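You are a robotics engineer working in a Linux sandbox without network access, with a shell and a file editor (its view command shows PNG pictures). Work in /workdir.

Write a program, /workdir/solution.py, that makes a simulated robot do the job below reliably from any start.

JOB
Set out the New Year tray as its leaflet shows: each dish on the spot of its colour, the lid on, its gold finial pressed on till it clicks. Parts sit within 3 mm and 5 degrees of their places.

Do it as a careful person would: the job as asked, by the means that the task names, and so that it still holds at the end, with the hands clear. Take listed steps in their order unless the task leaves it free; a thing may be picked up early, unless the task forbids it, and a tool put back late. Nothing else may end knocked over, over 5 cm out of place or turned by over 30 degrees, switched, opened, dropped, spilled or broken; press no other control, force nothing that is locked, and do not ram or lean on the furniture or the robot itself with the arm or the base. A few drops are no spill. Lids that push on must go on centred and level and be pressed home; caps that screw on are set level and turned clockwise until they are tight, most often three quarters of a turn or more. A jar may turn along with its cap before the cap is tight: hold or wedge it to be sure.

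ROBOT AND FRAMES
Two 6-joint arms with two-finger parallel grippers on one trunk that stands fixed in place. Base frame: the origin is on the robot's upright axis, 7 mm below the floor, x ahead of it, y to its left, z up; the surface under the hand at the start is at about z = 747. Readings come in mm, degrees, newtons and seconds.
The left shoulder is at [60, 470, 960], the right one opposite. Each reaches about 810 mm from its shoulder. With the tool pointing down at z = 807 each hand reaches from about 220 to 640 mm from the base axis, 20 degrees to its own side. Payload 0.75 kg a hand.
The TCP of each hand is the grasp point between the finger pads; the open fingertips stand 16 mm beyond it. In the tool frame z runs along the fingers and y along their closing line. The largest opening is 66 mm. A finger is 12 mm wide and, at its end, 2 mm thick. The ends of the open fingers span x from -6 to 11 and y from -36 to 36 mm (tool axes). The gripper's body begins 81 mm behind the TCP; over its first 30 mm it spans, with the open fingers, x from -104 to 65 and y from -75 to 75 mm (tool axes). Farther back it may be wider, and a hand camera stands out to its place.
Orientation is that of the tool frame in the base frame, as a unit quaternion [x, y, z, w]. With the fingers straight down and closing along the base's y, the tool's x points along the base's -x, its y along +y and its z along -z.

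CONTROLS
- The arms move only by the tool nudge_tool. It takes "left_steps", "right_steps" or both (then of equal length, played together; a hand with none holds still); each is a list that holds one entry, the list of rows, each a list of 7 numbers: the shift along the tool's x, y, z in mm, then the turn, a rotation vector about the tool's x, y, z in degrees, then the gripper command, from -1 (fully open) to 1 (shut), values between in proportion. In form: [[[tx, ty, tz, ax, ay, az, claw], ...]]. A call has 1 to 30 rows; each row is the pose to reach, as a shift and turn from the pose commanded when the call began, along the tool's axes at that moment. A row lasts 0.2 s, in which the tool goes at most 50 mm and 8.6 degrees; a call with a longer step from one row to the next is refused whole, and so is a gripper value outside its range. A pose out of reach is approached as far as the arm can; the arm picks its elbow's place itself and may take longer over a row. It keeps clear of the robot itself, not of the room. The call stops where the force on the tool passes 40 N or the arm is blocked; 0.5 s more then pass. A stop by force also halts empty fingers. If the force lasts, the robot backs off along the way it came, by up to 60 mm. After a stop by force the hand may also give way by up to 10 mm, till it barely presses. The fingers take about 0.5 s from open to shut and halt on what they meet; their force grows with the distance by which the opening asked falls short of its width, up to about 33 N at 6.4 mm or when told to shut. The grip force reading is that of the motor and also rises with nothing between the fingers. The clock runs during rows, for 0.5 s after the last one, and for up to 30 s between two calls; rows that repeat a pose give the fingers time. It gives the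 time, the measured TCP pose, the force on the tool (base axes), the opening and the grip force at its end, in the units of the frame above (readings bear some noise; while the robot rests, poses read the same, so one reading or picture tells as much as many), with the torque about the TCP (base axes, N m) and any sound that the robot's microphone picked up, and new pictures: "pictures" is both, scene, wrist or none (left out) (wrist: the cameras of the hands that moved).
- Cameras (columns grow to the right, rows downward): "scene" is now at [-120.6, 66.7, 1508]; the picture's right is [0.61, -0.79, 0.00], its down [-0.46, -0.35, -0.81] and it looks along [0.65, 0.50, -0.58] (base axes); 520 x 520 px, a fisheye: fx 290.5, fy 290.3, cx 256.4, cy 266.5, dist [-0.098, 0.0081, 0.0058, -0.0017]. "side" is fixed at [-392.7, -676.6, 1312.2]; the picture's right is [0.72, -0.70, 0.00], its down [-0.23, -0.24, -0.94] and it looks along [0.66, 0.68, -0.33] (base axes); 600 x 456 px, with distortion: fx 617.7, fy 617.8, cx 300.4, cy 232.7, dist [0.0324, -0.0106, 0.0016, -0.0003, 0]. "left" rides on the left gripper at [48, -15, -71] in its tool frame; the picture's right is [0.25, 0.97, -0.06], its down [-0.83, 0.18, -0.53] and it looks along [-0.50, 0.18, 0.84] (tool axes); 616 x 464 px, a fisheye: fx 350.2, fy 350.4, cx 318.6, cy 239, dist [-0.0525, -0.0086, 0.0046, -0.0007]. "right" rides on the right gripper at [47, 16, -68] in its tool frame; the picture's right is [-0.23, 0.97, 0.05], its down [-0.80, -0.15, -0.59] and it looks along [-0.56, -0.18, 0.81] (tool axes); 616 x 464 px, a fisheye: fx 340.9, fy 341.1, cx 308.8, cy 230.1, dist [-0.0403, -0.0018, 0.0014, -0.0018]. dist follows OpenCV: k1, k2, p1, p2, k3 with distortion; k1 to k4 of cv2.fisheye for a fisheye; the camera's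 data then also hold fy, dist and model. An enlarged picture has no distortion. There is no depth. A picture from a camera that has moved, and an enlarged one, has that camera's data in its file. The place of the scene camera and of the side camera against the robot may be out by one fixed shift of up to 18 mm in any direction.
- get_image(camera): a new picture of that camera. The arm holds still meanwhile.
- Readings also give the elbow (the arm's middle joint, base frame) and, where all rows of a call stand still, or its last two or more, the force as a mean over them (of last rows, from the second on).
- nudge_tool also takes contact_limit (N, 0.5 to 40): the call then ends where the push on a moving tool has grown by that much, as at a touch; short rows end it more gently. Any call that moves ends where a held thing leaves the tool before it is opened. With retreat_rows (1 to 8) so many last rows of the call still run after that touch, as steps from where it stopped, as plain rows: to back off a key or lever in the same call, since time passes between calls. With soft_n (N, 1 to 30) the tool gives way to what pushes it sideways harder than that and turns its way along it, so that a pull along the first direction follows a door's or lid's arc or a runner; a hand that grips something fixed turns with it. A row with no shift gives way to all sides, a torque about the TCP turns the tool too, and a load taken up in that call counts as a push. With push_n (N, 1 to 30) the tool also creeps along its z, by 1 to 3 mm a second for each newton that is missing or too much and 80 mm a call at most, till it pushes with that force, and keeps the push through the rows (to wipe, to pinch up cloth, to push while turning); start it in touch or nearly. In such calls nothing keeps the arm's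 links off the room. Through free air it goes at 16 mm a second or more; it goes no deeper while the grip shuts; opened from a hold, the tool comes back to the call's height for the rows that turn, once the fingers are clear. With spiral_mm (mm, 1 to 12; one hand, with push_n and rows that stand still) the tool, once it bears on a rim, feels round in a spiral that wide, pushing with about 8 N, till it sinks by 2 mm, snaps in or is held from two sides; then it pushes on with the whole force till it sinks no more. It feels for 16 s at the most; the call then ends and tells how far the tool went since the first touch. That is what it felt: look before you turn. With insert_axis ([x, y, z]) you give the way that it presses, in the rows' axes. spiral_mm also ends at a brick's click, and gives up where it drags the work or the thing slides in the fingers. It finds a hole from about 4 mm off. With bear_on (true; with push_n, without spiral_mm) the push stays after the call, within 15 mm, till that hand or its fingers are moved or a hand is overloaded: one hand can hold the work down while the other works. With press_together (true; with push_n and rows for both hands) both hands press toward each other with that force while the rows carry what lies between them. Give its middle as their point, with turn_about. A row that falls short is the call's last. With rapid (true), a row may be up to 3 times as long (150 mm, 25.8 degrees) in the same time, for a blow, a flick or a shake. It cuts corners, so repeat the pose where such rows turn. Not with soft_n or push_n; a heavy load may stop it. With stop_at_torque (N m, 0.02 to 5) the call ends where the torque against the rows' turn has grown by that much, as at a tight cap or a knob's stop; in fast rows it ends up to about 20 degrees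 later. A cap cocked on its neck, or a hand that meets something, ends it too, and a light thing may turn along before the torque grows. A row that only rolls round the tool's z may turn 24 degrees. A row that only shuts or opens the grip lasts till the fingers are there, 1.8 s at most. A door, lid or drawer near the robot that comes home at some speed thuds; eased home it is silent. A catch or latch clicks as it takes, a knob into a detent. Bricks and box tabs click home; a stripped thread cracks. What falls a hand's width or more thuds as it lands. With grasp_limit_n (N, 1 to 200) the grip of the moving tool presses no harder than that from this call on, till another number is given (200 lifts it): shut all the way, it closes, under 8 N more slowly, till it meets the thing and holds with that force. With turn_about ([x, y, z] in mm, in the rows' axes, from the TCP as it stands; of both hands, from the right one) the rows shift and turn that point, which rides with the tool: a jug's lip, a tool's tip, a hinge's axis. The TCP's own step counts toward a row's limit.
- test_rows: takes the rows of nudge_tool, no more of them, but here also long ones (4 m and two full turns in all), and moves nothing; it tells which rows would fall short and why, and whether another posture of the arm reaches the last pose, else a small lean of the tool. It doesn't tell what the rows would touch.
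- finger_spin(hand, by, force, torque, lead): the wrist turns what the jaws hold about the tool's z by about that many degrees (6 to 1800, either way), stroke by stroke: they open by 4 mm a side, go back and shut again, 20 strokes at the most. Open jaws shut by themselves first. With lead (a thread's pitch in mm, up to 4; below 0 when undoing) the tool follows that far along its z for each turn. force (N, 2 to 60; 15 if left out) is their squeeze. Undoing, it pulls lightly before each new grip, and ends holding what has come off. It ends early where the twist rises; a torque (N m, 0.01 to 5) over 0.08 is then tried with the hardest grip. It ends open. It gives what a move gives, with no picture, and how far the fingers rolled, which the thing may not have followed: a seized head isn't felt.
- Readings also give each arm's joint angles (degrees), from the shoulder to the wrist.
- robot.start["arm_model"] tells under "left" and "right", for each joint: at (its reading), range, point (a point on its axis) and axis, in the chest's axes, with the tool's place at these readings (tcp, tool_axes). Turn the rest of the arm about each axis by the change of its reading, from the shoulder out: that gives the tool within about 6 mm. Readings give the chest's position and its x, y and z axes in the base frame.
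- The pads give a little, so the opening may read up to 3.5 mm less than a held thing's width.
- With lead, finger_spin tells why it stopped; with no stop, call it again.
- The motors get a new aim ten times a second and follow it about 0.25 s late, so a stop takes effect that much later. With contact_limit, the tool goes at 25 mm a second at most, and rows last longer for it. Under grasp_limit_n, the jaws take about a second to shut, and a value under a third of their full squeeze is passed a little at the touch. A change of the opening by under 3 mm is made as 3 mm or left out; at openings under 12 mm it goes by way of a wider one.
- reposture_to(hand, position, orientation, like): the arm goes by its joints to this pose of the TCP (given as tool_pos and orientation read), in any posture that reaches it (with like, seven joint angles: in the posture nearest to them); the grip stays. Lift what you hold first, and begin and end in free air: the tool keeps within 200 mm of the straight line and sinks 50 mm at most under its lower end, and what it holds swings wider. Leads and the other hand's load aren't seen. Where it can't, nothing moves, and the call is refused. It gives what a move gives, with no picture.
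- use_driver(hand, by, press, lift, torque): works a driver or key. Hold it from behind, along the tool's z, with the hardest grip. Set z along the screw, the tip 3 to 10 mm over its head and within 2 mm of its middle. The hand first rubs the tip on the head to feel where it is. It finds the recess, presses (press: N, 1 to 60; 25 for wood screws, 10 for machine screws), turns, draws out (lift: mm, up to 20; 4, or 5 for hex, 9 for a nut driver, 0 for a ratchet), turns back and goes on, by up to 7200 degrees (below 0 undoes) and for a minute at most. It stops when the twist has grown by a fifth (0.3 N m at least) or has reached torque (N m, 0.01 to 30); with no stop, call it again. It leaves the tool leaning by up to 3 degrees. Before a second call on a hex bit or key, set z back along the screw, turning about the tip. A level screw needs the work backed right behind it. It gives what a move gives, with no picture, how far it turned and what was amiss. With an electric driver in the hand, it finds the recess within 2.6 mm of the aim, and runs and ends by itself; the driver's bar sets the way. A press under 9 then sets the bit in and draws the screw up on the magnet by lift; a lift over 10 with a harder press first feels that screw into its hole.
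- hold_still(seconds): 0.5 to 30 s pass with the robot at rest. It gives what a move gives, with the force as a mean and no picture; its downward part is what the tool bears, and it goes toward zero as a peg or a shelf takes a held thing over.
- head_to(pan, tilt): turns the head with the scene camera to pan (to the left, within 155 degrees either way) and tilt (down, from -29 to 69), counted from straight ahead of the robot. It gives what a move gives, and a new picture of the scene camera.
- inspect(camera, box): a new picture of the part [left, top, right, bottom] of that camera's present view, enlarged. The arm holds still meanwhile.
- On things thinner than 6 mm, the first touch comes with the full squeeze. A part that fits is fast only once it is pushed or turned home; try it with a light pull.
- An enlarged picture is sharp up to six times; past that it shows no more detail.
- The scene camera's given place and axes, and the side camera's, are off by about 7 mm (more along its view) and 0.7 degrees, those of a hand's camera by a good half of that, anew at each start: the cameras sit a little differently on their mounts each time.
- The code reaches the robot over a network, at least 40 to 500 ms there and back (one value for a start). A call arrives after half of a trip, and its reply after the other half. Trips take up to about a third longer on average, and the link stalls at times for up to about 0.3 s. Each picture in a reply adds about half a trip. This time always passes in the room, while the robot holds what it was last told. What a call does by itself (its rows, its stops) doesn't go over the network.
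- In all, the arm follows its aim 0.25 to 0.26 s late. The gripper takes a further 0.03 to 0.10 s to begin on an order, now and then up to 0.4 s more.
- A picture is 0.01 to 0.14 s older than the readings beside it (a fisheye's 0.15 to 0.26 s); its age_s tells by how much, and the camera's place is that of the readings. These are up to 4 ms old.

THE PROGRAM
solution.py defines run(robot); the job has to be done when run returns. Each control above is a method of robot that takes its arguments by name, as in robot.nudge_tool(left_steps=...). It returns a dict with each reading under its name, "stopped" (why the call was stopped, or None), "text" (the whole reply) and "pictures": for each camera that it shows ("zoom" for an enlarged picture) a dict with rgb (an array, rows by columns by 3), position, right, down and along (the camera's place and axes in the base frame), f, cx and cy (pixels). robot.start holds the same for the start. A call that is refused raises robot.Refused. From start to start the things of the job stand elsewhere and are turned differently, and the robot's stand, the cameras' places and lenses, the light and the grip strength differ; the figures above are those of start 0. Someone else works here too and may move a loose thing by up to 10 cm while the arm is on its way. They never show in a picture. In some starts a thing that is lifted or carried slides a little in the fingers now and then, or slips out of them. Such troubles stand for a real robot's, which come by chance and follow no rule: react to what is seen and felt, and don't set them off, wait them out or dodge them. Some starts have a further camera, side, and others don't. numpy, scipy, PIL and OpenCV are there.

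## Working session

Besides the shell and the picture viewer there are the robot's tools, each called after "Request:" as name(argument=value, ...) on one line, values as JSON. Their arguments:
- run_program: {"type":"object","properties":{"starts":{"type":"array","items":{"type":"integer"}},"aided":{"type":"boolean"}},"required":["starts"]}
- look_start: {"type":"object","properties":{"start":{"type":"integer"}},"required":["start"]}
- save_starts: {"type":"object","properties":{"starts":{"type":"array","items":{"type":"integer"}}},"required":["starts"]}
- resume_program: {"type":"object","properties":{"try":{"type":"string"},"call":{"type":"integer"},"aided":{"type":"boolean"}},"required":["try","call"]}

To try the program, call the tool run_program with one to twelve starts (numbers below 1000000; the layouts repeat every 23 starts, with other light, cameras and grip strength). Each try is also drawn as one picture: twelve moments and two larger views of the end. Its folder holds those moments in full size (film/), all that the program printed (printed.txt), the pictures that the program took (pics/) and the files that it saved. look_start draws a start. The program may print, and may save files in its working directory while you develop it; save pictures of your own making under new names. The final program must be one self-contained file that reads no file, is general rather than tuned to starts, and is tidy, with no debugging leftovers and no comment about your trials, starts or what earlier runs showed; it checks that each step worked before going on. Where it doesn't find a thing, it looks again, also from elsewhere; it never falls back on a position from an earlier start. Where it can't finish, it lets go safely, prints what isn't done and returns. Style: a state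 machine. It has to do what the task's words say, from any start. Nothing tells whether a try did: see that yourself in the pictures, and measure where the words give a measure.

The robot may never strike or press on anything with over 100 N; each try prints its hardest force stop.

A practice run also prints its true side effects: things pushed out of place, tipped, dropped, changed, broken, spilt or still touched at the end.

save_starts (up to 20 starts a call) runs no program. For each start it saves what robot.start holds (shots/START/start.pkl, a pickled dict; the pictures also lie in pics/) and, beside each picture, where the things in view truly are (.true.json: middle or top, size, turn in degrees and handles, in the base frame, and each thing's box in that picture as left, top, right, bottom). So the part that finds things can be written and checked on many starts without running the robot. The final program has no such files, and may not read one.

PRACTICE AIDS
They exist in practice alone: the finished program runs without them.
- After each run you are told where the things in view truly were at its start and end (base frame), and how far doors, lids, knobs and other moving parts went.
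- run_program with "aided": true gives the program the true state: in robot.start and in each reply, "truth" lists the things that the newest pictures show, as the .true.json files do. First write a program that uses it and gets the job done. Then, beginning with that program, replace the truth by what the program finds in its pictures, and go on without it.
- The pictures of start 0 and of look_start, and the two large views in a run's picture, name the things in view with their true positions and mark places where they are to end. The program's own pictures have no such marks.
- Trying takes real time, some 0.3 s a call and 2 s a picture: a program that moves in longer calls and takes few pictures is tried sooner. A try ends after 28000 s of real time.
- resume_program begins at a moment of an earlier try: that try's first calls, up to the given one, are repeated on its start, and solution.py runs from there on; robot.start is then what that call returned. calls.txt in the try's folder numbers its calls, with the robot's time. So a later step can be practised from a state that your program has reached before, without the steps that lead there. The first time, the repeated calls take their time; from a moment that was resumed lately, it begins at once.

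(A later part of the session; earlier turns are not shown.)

```bash
cd /workdir && cat src/a_base.py src/b_shapes.py src/c_vision.py
```

```text
"""Set out the New Year tray: the cup, the eight dishes, the lid and its finial.

The head camera surveys the board; the hand cameras guide each grip and each placing by
fitting the outlines of the parts. The job itself is a state machine (class Job, at the end).
Lengths are in mm, angles in degrees, and a pose is a 4 x 4 matrix.
"""
from collections import Counter, namedtuple
from contextlib import suppress
from dataclasses import dataclass, field, replace
from functools import cached_property
from itertools import product

import cv2
import numpy as np
from numpy.linalg import inv, norm, solve
from scipy.ndimage import map_coordinates
from scipy.optimize import linear_sum_assignment
from scipy.spatial import ConvexHull
from scipy.spatial.transform import Rotation


class Setback(Exception):
    """A step did not work out; the job looks again and goes on from what it sees."""


class Impasse(Exception):
    """The job cannot be finished."""


# ---------------------------------------------------------------- geometry

UP = np.array([0.0, 0.0, 1.0])


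def turn(vectors):
    """Rotation matrices of rotation vectors."""
    vectors = np.radians(np.asarray(vectors, float))
    if vectors.ndim == 1:
        return cv2.Rodrigues(vectors)[0]
    return Rotation.from_rotvec(vectors).as_matrix()


def turn_vector(matrix):
    return Rotation.from_matrix(matrix[:3, :3]).as_rotvec(degrees=True)


def pose(position=(0, 0, 0), rotation=np.eye(3)):
    count = np.broadcast_shapes(np.shape(position)[:-1], np.shape(rotation)[:-2])
    result = np.zeros(count + (4, 4))
    result[..., :3, :3], result[..., :3, 3], result[..., 3, 3] = rotation, position, 1
    return result


def upright(position, yaw=0.0):
    return pose(position, turn(np.multiply.outer(yaw, UP)))


def raised(frame, height):
    return pose(height * UP) @ frame


def nudged(frame, six):
    """The frame shifted, and turned about its own origin, along the outer axes."""
    six = np.asarray(six, float)
    return pose(frame[..., :3, 3] + six[..., :3], turn(six[..., 3:]) @ frame[..., :3, :3])


def difference(frame, origin):
    """The six numbers by which origin has to be nudged to become frame."""
    return np.r_[frame[:3, 3] - origin[:3, 3], turn_vector(frame[:3, :3] @ origin[:3, :3].T)]


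def leverage(origin, frame):
    """Matrix that turns a nudge of origin into that of a frame that rides with it."""
    result = np.eye(6)
    result[:3, 3:] = np.radians(np.cross(np.eye(3), frame[:3, 3] - origin[:3, 3])).T
    return result


def moved(frame, points):
    return np.asarray(points, float) @ frame[:3, :3].T + frame[:3, 3]


def yaw_of(frame):
    return np.degrees(np.arctan2(frame[1, 0] - frame[0, 1], frame[0, 0] + frame[1, 1]))


def tilt_of(frame):
    return np.degrees(np.arccos(np.clip(frame[2, 2], -1, 1)))


def apart(frame, other):
    """Level distance between two frames."""
    return norm(frame[..., :2, 3] - other[..., :2, 3], axis=-1)


def unit(vectors):
    return vectors / (norm(vectors, axis=-1, keepdims=True) + 1e-12)


def bearing(angle):
    """Level unit vectors for angles about the vertical."""
    angle = np.radians(angle)
    return np.stack([np.cos(angle), np.sin(angle), np.zeros_like(angle)], -1)


def heading(vector):
    return np.degrees(np.arctan2(vector[1], vector[0]))


def grid(*axes):
    return np.stack(np.meshgrid(*axes, indexing="ij"), -1).reshape(-1, len(axes)).astype(float)


def spread(level, height, tilt, yaw):
    """Covariance of a pose from its standard deviations."""
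    return np.diag(np.maximum([level, level, height, tilt, tilt, yaw], 1e-2) ** 2.0)


# ---------------------------------------------------------------- shapes

# Proportions of the set, for a tray 216 mm across. Its true scale is measured at each start.
TRAY_RADIUS, TRAY_FLOOR, DIVIDER_TOP, RIM_TOP = 108.0, 8.0, 15.6, 22.0
SPOT_CIRCLE, SPOT_RADIUS, SLOT_CIRCLE = 68.0, 13.1, 66.35
DISH_CORNERS = np.array([[-32.15, -11.4, 0], [25.5, -35.3, 0], [30.4, -18, 0], [32.15, 0, 0],
                         [30.4, 18, 0], [25.5, 35.3, 0], [-32.15, 11.4, 0]])
DISH_HEIGHT, WALL, CUP_RADIUS, CUP_WALL = 34.0, 2.1, 28.75, 2.4
LID_TOP, FLANGE_TOP, STUD_TOP = 42.0, 44.3, 57.0
FINIAL_PROFILE = np.array([[12, 0], [12, 13], [15, 17], [15, 23.5], [13.6, 25.6], [10, 27.6], [5, 28.7], [0, 29]])
PAGE = pose(rotation=turn([0, 30, 0]))
PAGE_CORNERS = np.array([[0, 210, 0], [0, -210, 0], [0, -210, 297], [0, 210, 297]])
PAGE_COLUMNS, PAGE_ROWS = np.linspace(201, -201, 6), (267, 137, 7)
BOARD_CORNERS, BOARD_THICKNESS = np.array([[-170, -380, 0], [170, -380, 0], [170, 380, 0], [-170, 380, 0.0]]), 12.0
FINGERTIP = np.array([4.0, 0.0, 16.0])

# Edges are rows of a point and the edge's direction there. A block is a convex body that hides
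# what lies behind its opaque faces; a column is an upright prism that the hand has to avoid.
Block = namedtuple("Block", "planes opaque")
Column = namedtuple("Column", "sides top")


def line_edges(start, end, spacing=2.5):
    start, end = np.asarray(start, float), np.asarray(end, float)
    count = max(int(norm(end - start) / spacing), 2)
    shares = (np.arange(count)[:, None] + 0.8) / (count + 0.6)
    return np.c_[start + shares * (end - start), np.tile(unit(end - start), (count, 1))]


def loop_edges(corners, spacing=2.5):
    return np.vstack([line_edges(a, b, spacing) for a, b in zip(corners, np.roll(corners, -1, 0))])


def circle_edges(radius, height, spacing=2.5, centre=(0, 0, 0)):
    angles = np.linspace(0, 360, int(2 * np.pi * radius / spacing), endpoint=False)
    return np.c_[radius * bearing(angles) + height * UP + centre, bearing(angles + 90)]


def circle(radius):
    return radius * bearing(np.arange(0, 360, 10.0))


def wall_normals(corners):
    return unit(np.cross(np.roll(corners, -1, 0) - corners, UP))


def inset(corners, depth):
    after = wall_normals(corners)
    before = np.roll(after, 1, 0)
    return corners - depth * (after + before) / (1 + (after * before).sum(1, keepdims=True))


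def side_planes(corners):
    normals = wall_normals(corners)
    return np.c_[normals, -(normals * corners).sum(1)]


def tube(corners, low, high, floor=False, roof=False):
    planes = np.r_[side_planes(corners), [[0, 0, -1, low], [0, 0, 1, -high]]]
    return Block(planes, np.r_[np.ones(len(corners), bool), floor, roof])


def hidden(block, points, eye):
    """Which points the block hides from the eye; all are given in the block's frame."""
    starts = points @ block.planes[:, :3].T + block.planes[:, 3]
    slopes = (eye - points) @ block.planes[:, :3].T + 1e-9
    crossings = -starts / slopes
    entries, exits = np.where(slopes < 0, crossings, -np.inf), np.where(slopes > 0, crossings, np.inf)
    first, last = entries.max(1), exits.min(1)
    return (first < last) & (first < 1) & (
        (first > 0) & block.opaque[entries.argmax(1)] | (last > 0) & block.opaque[exits.argmin(1)])


@dataclass
class Shape:
    """What a kind of part looks like and the room that it takes up."""

    creases: list
    blocks: list = field(default_factory=list)
    columns: list = field(default_factory=list)
    footprint: np.ndarray = None
    profile: np.ndarray = None

    def __post_init__(self):
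        self.creases = np.vstack(self.creases)
        self.height = max([column.top for column in self.columns], default=0)

    def edges(self, eye):
        """The creases and, for a round part, its silhouette as seen from the eye."""
        if self.profile is None:
            return self.creases
        rim = np.vstack([radius * bearing(np.arange(0, 360, 7.5)) + height * UP for radius, height in self.profile])
        along = unit(rim.mean(0) - eye)
        across = unit(np.cross(along, [0.6, 0.8, 0] if abs(along[2]) > 0.9 else UP))
        flat = (rim - eye) @ np.c_[across, np.cross(along, across)] / ((rim - eye) @ along)[:, None]
        corners = rim[ConvexHull(flat).vertices]
        starts, ends = corners, np.roll(corners, -1, 0)
        short = norm(ends - starts, axis=1) < 5
        straight = ~short & (abs(norm(starts[:, :2], axis=1) - norm(ends[:, :2], axis=1)) < 0.1)
        arcs = np.c_[(starts + ends) / 2, unit(ends - starts)][short & (starts[:, 2] > 0)]
        return np.vstack([self.creases, arcs] + [line_edges(*pair) for pair in zip(starts[straight], ends[straight])])


def dish_shape():
    top = DISH_HEIGHT * UP
    creases = [loop_edges(DISH_CORNERS + top, 2), loop_edges(inset(DISH_CORNERS, WALL) + top, 2),
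               loop_edges(DISH_CORNERS, 3)] + [line_edges(c, c + top, 3) for c in DISH_CORNERS[[0, 1, 5, 6]]]
    return Shape(creases, [tube(inset(DISH_CORNERS, 0.1), 0.8, DISH_HEIGHT - 0.1, floor=True)],
                 [Column(side_planes(DISH_CORNERS), DISH_HEIGHT)], DISH_CORNERS)


def cup_shape():
    creases = [circle_edges(CUP_RADIUS, DISH_HEIGHT), circle_edges(CUP_RADIUS - CUP_WALL, DISH_HEIGHT),
               circle_edges(CUP_RADIUS, 0)]
    return Shape(creases, [tube(circle(CUP_RADIUS - 0.1), 0.8, DISH_HEIGHT - 0.1, floor=True)],
                 [Column(side_planes(circle(CUP_RADIUS)), DISH_HEIGHT)], circle(CUP_RADIUS),
                 np.array([[CUP_RADIUS, 0], [CUP_RADIUS, DISH_HEIGHT]]))


def tray_shape():
    creases = [circle_edges(30, DIVIDER_TOP, 4), circle_edges(32, DIVIDER_TOP, 4), circle_edges(99.8, RIM_TOP, 8),
               circle_edges(102.7, RIM_TOP, 8), circle_edges(TRAY_RADIUS, TRAY_FLOOR, 8), circle_edges(TRAY_RADIUS, 0, 8)]
    for angle in np.arange(0, 360, 45.0):
        creases.append(circle_edges(SPOT_RADIUS, TRAY_FLOOR, 3, SPOT_CIRCLE * bearing(angle)))
        divider = upright(15 * UP, angle + 22.5)
        creases += [line_edges(*moved(divider, [[33, side, 0], [98, side, 0]]), 5) for side in (-1, 1)]
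    return Shape(creases, [tube(circle(101.3), 0, RIM_TOP - 0.1), tube(circle(TRAY_RADIUS - 0.2), -1, TRAY_FLOOR - 0.1, roof=True)],
                 [Column(side_planes(circle(103)), RIM_TOP), Column(side_planes(circle(TRAY_RADIUS)), TRAY_FLOOR)],
                 circle(TRAY_RADIUS))


def lid_shape():
    creases = [circle_edges(TRAY_RADIUS, LID_TOP, 5), circle_edges(96, LID_TOP, 5), circle_edges(TRAY_RADIUS, 0, 8),
               circle_edges(18, FLANGE_TOP, 2)]
    blocks = [tube(circle(TRAY_RADIUS - 0.2), 0, LID_TOP - 0.1), tube(circle(96.5), LID_TOP - 12, LID_TOP - 0.1),
              tube(circle(17.8), LID_TOP, FLANGE_TOP - 0.1, roof=True), tube(circle(6), LID_TOP, STUD_TOP, roof=True)]
    return Shape(creases, blocks, [Column(side_planes(circle(TRAY_RADIUS)), FLANGE_TOP),
                                   Column(side_planes(circle(6)), STUD_TOP)], circle(TRAY_RADIUS))


def finial_shape():
    height = FINIAL_PROFILE[-1, 1]
    return Shape([circle_edges(12, 0)], [tube(circle(11.9), 0, 17, roof=True), tube(circle(14.5), 17, 24, True, True)],
                 [Column(side_planes(circle(15)), height)], circle(15), FINIAL_PROFILE)


def leaflet_shape():
    lines = [([0, y, PAGE_ROWS[0]], [0, y, PAGE_ROWS[-1]]) for y in PAGE_COLUMNS]
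    lines += [([0, PAGE_COLUMNS[0], z], [0, PAGE_COLUMNS[-1], z]) for z in PAGE_ROWS]
    corners = moved(PAGE, PAGE_CORNERS)
    sides = np.array([[*-PAGE[:3, 0], 0], [0, 1, 0, -210], [0, -1, 0, -210]])
    return Shape([loop_edges(corners, 8)] + [line_edges(*moved(PAGE, line), 25) for line in lines],
                 columns=[Column(sides, corners[:, 2].max())])


def board_shape():
    return Shape([loop_edges(BOARD_CORNERS + height * UP, 8) for height in (0, BOARD_THICKNESS)],
                 [tube(inset(BOARD_CORNERS, 0.1), -1, BOARD_THICKNESS - 0.1, roof=True)],
                 [Column(side_planes(BOARD_CORNERS), BOARD_THICKNESS)])


SHAPES = {"tray": tray_shape(), "cup": cup_shape(), "dish": dish_shape(), "lid": lid_shape(),
          "finial": finial_shape(), "leaflet": leaflet_shape(), "board": board_shape()}


def finger_pieces(gap):
    """Corners of the convex pieces of both fingers, in the tool frame."""
    blade = [[-1, 0, 16], [9, 0, 16], [-1, 2, 16], [9, 2, 16], [14.3, 2, -10], [14.3, 13.1, -10],
             [-10.5, 2, -10], [-10.5, 13.1, -10]]
    shank = blade[4:] + [[x, y, -35] for x in (-19, 20) for y in (4, 26)]
    knuckle = [[x, y, z] for x in (-28, 28) for y, z in ((5, -47), (5, -80), (27, -47), (27, -80))]
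    return [(np.array(piece) + [0, gap / 2, 0]) * [1, side, 1] for piece in (blade, shank, shank[4:] + knuckle)
            for side in (-1, 1)]


def hand_points(gap):
    """Points on the outside of the fingers and of the gripper's body, in the tool frame."""
    tip, root = np.array([[-1, 2, 16], [4, 2, 16], [9, 2, 16]]), np.array([[-10.5, 13.1, -10], [2, 13.1, -10], [14.3, 13.1, -10]])
    finger = np.vstack([tip + share * (root - tip) for share in (0, 0.08, 0.16, 0.24, 0.32, 0.42, 0.6, 0.8, 1, 1.4, 2)])
    finger = np.r_[finger, tip - [0, 2, 0]] + [0, gap / 2, 0]
    body = np.r_[grid([-25, 25], [40, 75], [-75]), grid([60], [0, 35], [-68]), grid([-104, -60], [0, 35], [-92])]
    return np.vstack([np.r_[finger, body] * [1, side, 1] for side in (-1, 1)])


def finger_shape(gap):
    """The outline of the fingertips, against which a hand camera's place is checked."""
    ends = np.array([[[9.01, 2.05, 16.07], [14.29, 13.12, -10]], [[9.01, 0.07, 16.07], [-0.87, 0.07, 16.07]],
                     [[-0.87, 0.07, 16.07], [-18.81, 4.9, -35]]]) + [0, gap / 2, 0]
    return Shape([line_edges(*pair, 2) for side in (-1, 1) for pair in ends * [1, side, 1]])


@dataclass(eq=False)
class Part:
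    """A thing of the job, and where it is believed to be."""

    kind: str
    frame: np.ndarray
    scale: float
    colour: str = ""
    doubt: np.ndarray = field(default_factory=lambda: spread(2, 0.3, 0, 1.5))
    shape: Shape = None

    def __post_init__(self):
        self.shape = self.shape or SHAPES[self.kind]

    def __str__(self):
        return f"{self.colour} {self.kind}".strip()

    @property
    def height(self):
        return self.scale * self.shape.height

    @property
    def radius(self):
        return self.scale * norm(self.shape.footprint, axis=1).max()

    def at(self, frame):
        return replace(self, frame=frame)

    def outer(self, points):
        return moved(self.frame, self.scale * np.asarray(points, float))

    def inner(self, points):
        return moved(inv(self.frame), points) / self.scale

    def edges(self, eye):
        edges = self.shape.edges(self.inner(eye))
        return np.c_[self.outer(edges[:, :3]), edges[:, 3:] @ self.frame[:3, :3].T]

    def hides(self, points, eye):
        points, eye = self.inner(points), self.inner(eye)
        result = np.zeros(len(points), bool)
        for block in self.shape.blocks:
            result |= hidden(block, points, eye)
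        return result

    def hull(self):
        """Points round the foot and the top."""
        foot = loop_edges(self.shape.footprint, 8)[:, :3]
        foot = np.r_[foot, self.shape.footprint] if self.kind == "dish" else self.shape.footprint
        return self.outer(np.r_[foot, foot + self.shape.columns[0].top * UP, [self.shape.height * UP]])

    def gone_from(self, frame):
        """How far any point of the part is from where it would be in the other pose."""
        return norm(self.hull() - self.at(frame).hull(), axis=1).max()

    def beside(self, points):
        """Level distance of points from the part; below zero over it."""
        sides = self.shape.columns[0].sides
        return self.scale * (self.inner(points) @ sides[:, :3].T + sides[:, 3]).max(-1)

    def clearance(self, points):
        """Distance of points from the part; below zero inside it."""
        points = self.inner(points)
        return self.scale * np.min([np.maximum((points @ column.sides[:, :3].T + column.sides[:, 3]).max(-1),
                                               points[..., 2] - column.top) for column in self.shape.columns], 0)


# ---------------------------------------------------------------- vision

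DIRECTIONS = 12
BLUR, FAINTEST_EDGE = 0.5, 6.0
UNSEEN_CREDIT = 0.25
SEARCH_YAWS = {"dish": (0, 360, 10.0), "tray": (0, 45, 5.0), "leaflet": (-24, 25, 1.5), "board": (-24, 25, 0.8)}

# match is the share of the visible outline that lies on edges of the picture.
Fit = namedtuple("Fit", "frame information match points")


def camera_of(picture):
    axes = np.transpose([picture["right"], picture["down"], picture["along"]])
    return pose(picture["position"], Rotation.from_matrix(axes).as_matrix())


def pixels_of(picture, points):
    """Where points, given in the camera's axes, appear in its picture."""
    x, y, z = np.moveaxis(points, -1, 0)
    zoom = 1 / np.maximum(z, 1e-6)
    if picture.get("model") == "fisheye":
        radius = np.hypot(x, y) + 1e-9
        angle = np.arctan2(radius, z)
        zoom = angle * np.polyval([*picture["dist"][::-1], 1], angle ** 2) / radius
    return np.stack([picture["cx"] + picture["f"] * zoom * x,
                     picture["cy"] + picture.get("fy", picture["f"]) * zoom * y], -1)


def sampled(image, pixels, method=cv2.INTER_LINEAR):
    return cv2.remap(image, np.float32(pixels), None, method, borderMode=cv2.BORDER_REPLICATE)


class View:
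    """Pictures from one place, joined into a picture without distortion, and its edges."""

    def __init__(self, pictures, camera, focal, low, high):
        """low and high bound the view, as slopes to the right and down."""
        self.camera, self.focal, self.centre = camera, focal, -focal * np.asarray(low)
        self.size = np.int32(focal * np.subtract(high, low))
        pixels = np.stack(np.meshgrid(*map(np.arange, self.size)), -1)
        rays = np.dstack([(pixels - self.centre) / focal, np.ones(self.size[::-1])])
        total = weights = 0
        for picture in pictures:
            source = pixels_of(picture, rays)
            border = np.minimum(source, np.array(picture["rgb"].shape[1::-1]) - 1 - source).min(-1)
            weight = np.float32(np.clip(border, 1e-4, 40))[..., None]
            total = total + weight * sampled(np.float32(picture["rgb"]), source, cv2.INTER_CUBIC)
            weights = weights + weight
        self.rgb = total / weights
        self.open = np.uint8(weights[..., 0] > 3)
        self.open[[0, -1]] = self.open[:, [0, -1]] = 0

    def pixels(self, points):
        points = moved(inv(self.camera), points)
        return self.centre + self.focal * points[..., :2] / np.maximum(points[..., 2:], 3)

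    def blank(self, corners):
        """Leave out what a convex body covers."""
        outline = cv2.convexHull(np.int32(self.pixels(corners)))
        cv2.fillConvexPoly(self.open, outline, 0)
        cv2.polylines(self.open, [outline], True, 0, 7)

    def strike(self, part):
        """Leave out the edges that a part accounts for."""
        if part.kind == "leaflet":
            self.blank(part.outer(moved(PAGE, PAGE_CORNERS)))
        elif part.kind in ("tray", "lid"):
            outline = self.outline([part])
            ends = [self.pixels(moved(part.frame, outline[:, :3] + way * outline[:, 3:])) for way in (-3, 3)]
            cv2.polylines(self.open, list(np.int32(np.stack(ends, 1) + 0.5)), False, 0, 3)
        else:
            self.blank(part.hull())

    def shows(self, points):
        column, row = np.clip(np.int32(self.pixels(points)), 0, self.size - 1).T
        return self.open[row, column] > 0

    def colours(self, points):
        return sampled(self.rgb, self.pixels(points)[None])[0]

    @cached_property
    def edges(self):
        """Edge points, and for each direction and pixel the number of the nearest one."""
        smooth = cv2.GaussianBlur(self.rgb, (0, 0), BLUR)
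        dx, dy = (cv2.Scharr(smooth, -1, *order, scale=1 / 32) for order in ((1, 0), (0, 1)))
        xx, xy, yy = (np.einsum("ijk,ijk->ij", a, b) for a, b in ((dx, dx), (dx, dy), (dy, dy)))
        strength = np.sqrt((xx + yy + np.hypot(xx - yy, 2 * xy)) / 2)
        lit = (self.open > 0) & (strength > 0.05)
        row, column = np.nonzero(lit & (strength > max(FAINTEST_EDGE, 2.2 * np.median(strength[lit]))))
        angle = np.arctan2(*(cv2.GaussianBlur(m, (0, 0), 1.0)[row, column] for m in (2 * xy, xx - yy))) / 2
        place, normal, top = np.c_[column, row], np.c_[np.cos(angle), np.sin(angle)], strength[row, column]
        ahead, behind = (map_coordinates(strength, (place + way * normal).T[::-1], order=1) for way in (1, -1))
        crest = (top > ahead) & (top >= behind)
        chains = np.zeros_like(self.open)
        chains[row[crest], column[crest]] = 1
        chains = cv2.connectedComponents(chains)[1]
        crest &= np.bincount(chains.ravel())[chains[row, column]] >= 7
        place = place + normal * ((ahead - behind) / np.maximum(2 * (2 * top - ahead - behind), 1e-6))[:, None]
        nearest = np.full((DIRECTIONS,) + self.open.shape, len(place), np.int32)
        for k in range(DIRECTIONS):
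            chosen = np.flatnonzero(crest & (np.cos(2 * (angle - k * np.pi / DIRECTIONS)) > np.cos(np.radians(34))))
            if len(chosen):
                blank = np.ones_like(self.open)
                blank[row[chosen], column[chosen]] = 0
                labels = cv2.distanceTransformWithLabels(blank, cv2.DIST_L2, 3, labelType=cv2.DIST_LABEL_PIXEL)[1]
                nearest[k] = chosen[labels - 1]
        return np.float32(np.r_[place, [[-1e4, -1e4]]].T), nearest

    def compare(self, frames, outline):
        """Lay an outline over the picture in many poses, given in the camera's axes."""
        (columns, rows), nearest = self.edges
        frames, outline = np.float32(frames), np.float32(outline)
        levers, tangents = (np.moveaxis(frames[:, :3, :3] @ outline[:, k:k + 3].T, 1, 0) for k in (0, 3))
        points = levers + frames[:, :3, 3].T[..., None]
        depth = np.maximum(points[2], 3)
        x, y = points[:2] / depth
        nx, ny = y * tangents[2] - tangents[1], tangents[0] - x * tangents[2]
        nx, ny = np.array([nx, ny]) / (np.sqrt(nx * nx + ny * ny) + 1e-9)
        u, v = float(self.centre[0]) + self.focal * x, float(self.centre[1]) + self.focal * y
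        column, row = (np.int32(np.clip(w + 0.5, 0, size - 1)) for w, size in zip((u, v), self.size.tolist()))
        edge = nearest[np.int32(np.arctan2(ny, nx) * (DIRECTIONS / np.pi) + DIRECTIONS + 0.5) % DIRECTIONS, row, column]
        du, dv = columns[edge] - u, rows[edge] - v
        miss = du * nx + dv * ny
        square = miss ** 2 + np.maximum(abs(du * ny - dv * nx) - 1.5, 0) ** 2
        return self.open[row, column] > 0, square, miss, levers, (nx, ny, -nx * x - ny * y), self.focal / depth

    def credits(self, frames, outline, width):
        """How well each point of the outline lies on an edge in each pose, and whether it is seen."""
        seen, square, *_ = self.compare(frames, outline)
        return np.where(seen, np.exp(-0.5 * np.minimum(square / width ** 2, 30)), UNSEEN_CREDIT), seen

    def scores(self, frames, outline, width):
        batches = np.array_split(frames, len(frames) * len(outline) // 50000 + 1)
        return np.concatenate([self.credits(batch, outline, width)[0].mean(1) for batch in batches])

    def pull(self, anchors, offsets, precision, outline, widths):
        """Draw poses toward the nearest edges, against a spring that holds them to their anchors."""
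        for width in widths:
            seen, square, miss, levers, slope, zoom = self.compare(nudged(anchors, offsets), outline)
            slope = np.array(slope) * zoom
            jacobian = np.moveaxis(np.r_[slope, np.radians(np.cross(levers, slope, axis=0))], 0, 1)
            weights = seen / (1 + square / (2 * width) ** 2) ** 2 * (60 / len(outline) / width ** 2)
            weighted = np.float64(jacobian * weights[:, None])
            information = weighted @ np.float64(jacobian).transpose(0, 2, 1)
            offsets = offsets + solve(information + precision,
                                      weighted @ np.float64(miss)[..., None] - precision @ offsets[..., None])[..., 0]
        return offsets, information

    def outline(self, parts, others=(), frame=None):
        """The visible edges of parts, in the frame of the first, if that were at the given pose."""
        if frame is not None:
            parts = [part.at(frame @ inv(parts[0].frame) @ part.frame) for part in parts]
        eye = self.camera[:3, 3]
        edges = np.vstack([part.edges(eye) for part in parts])
        for part in [*parts, *others]:
            edges = edges[~part.hides(edges[:, :3], eye)]
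        return np.c_[moved(inv(parts[0].frame), edges[:, :3]), edges[:, 3:] @ parts[0].frame[:3, :3]]

    def fit(self, parts, doubt, others=(), tries=120):
        """Find the pose of the first part, with the rest riding on it, near where it is believed to be."""
        axes = np.kron(np.eye(2), self.camera[:3, :3])
        anchor, doubt = inv(self.camera) @ parts[0].frame, axes.T @ doubt @ axes
        precision, zoom = inv(doubt), self.focal / max(norm(anchor[:3, 3]), 60)

        def best(offsets, outline, width, count):
            strain = np.einsum("ki,ij,kj->k", offsets, precision, offsets)
            return offsets[np.argsort(0.001 * strain - self.scores(nudged(anchor, offsets), outline, width))[:count]]

        def in_sight(offset):
            frame = self.camera @ nudged(anchor, offset)
            outline = self.outline(parts, others, frame)
            return outline[self.shows(moved(frame, outline[:, :3]))]

        outline = in_sight(np.zeros(6)) if tries <= 120 else self.outline(parts, others)
        if len(outline) < 12:
            return Fit(parts[0].frame, np.zeros((6, 6)), 0.0, 0)
        coarse = max(2.0, 1.5 * zoom)
        offsets = scatter(doubt, 12 * tries) * np.linspace(0, 2, 12 * tries)[:, None]
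        offsets = best(offsets, thinned(outline, 60), 1.5 * coarse, tries)
        offsets = self.pull(anchor, offsets, precision, thinned(outline, 110), np.geomspace(coarse, 1.2, 8))[0]
        offsets = best(offsets, thinned(outline, 250), 1.2, 6)
        outline = in_sight(offsets[0])
        if len(outline) < 12:
            return Fit(parts[0].frame, np.zeros((6, 6)), 0.0, 0)
        shake = scatter(inv(precision + inv(spread(1.5, 2.5, 1.5, 1.5))), 24)
        offsets = self.pull(anchor, np.r_[offsets, offsets[0] + shake], precision, thinned(outline, 250), (2, 1.5, 1.2, 1, 0.8))[0]
        fine = max(1.0, 0.7 * zoom)
        offsets, information = self.pull(anchor, best(offsets, outline, 0.9 * fine, 1), precision, outline,
                                         fine * np.array([0.8, 0.7, 0.6]))
        credits, seen = self.credits(nudged(anchor, offsets), outline, fine)
        return Fit(self.camera @ nudged(anchor, offsets[0]), axes @ information[0] @ axes.T,
                   credits[seen].sum() / max(seen.sum(), 20), seen.sum())

    def refit(self, parts, doubts, others, enough):
        """Fit within ever wider doubts till the match is enough. A pose farther off has to fit clearly better."""
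        best = None
        for doubt in doubts:
            fit = self.fit(parts, doubt, others, int(np.clip(4 * np.trace(doubt), 60, 4000)))
            if best is None or fit.match > best.match + 0.12:
                best = fit
            if best.match > enough:
                break
        return best

    def search(self, part, places, count, lean=0.0):
        """Rough poses of a part that stands at about one of the places, the likeliest first."""
        places = places[self.shows(places + part.height * UP)]
        if not len(places):
            return []
        eye, zoom = self.camera[:3, 3], self.focal / norm(places.mean(0) - self.camera[:3, 3])
        if part.kind in SEARCH_YAWS:
            frames = upright(places[:, None], np.arange(*SEARCH_YAWS[part.kind])).reshape(-1, 4, 4)
            outline = part.shape.creases * np.repeat([part.scale, 1], 3)
            outline = outline[outline[:, 2] > (0.99 * part.height if part.kind == "dish" else 0)]
        else:
            frames = upright(places, heading((places - eye).T))
            outline = self.outline([part.at(frames[norm(places - places.mean(0), axis=1).argmin()])])
        leans = turn(lean * bearing(np.random.default_rng(0).uniform(0, 360, len(frames))))
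        frames = inv(self.camera) @ frames @ pose(rotation=leans)
        for points, keep in ((14, 20000), (50, 1500)):
            frames = frames[np.argsort(-self.scores(frames, thinned(outline, points), 2.5 * zoom))[:keep]]
        axes = np.kron(np.eye(2), self.camera[:3, :3])
        offsets = self.pull(frames, np.zeros((len(frames), 6)), inv(axes.T @ spread(4, lean / 2, lean / 2, 6) @ axes),
                            thinned(outline, 50), zoom * np.array([2.5, 2, 1.5, 1.2, 1]))[0]
        frames = nudged(frames, offsets)
        frames = self.camera @ frames[np.argsort(-self.scores(frames, thinned(outline, 150), max(zoom, 1)))]
        found = []
        while len(frames) and len(found) < count:
            found.append(frames[0])
            frames = frames[apart(frames, frames[0]) > 12]
        return found


def joined(pictures, camera):
    """One view made of enlarged pictures."""
    slopes = np.vstack([(np.array([[0, 0], p["rgb"].shape[1::-1]]) - [p["cx"], p["cy"]]) / p["f"] for p in pictures])
    return View(pictures, camera, 1100.0, slopes.min(0), slopes.max(0))


def thinned(rows, count):
    return rows[np.linspace(0, len(rows) - 1, min(count, len(rows))).astype(int)]


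def scatter(doubt, count):
    """Random nudges with this covariance."""
    variances, axes = np.linalg.eigh(doubt)
    return np.random.default_rng(0).normal(size=(count, 6)) * np.sqrt(abs(variances)) @ axes.T
```

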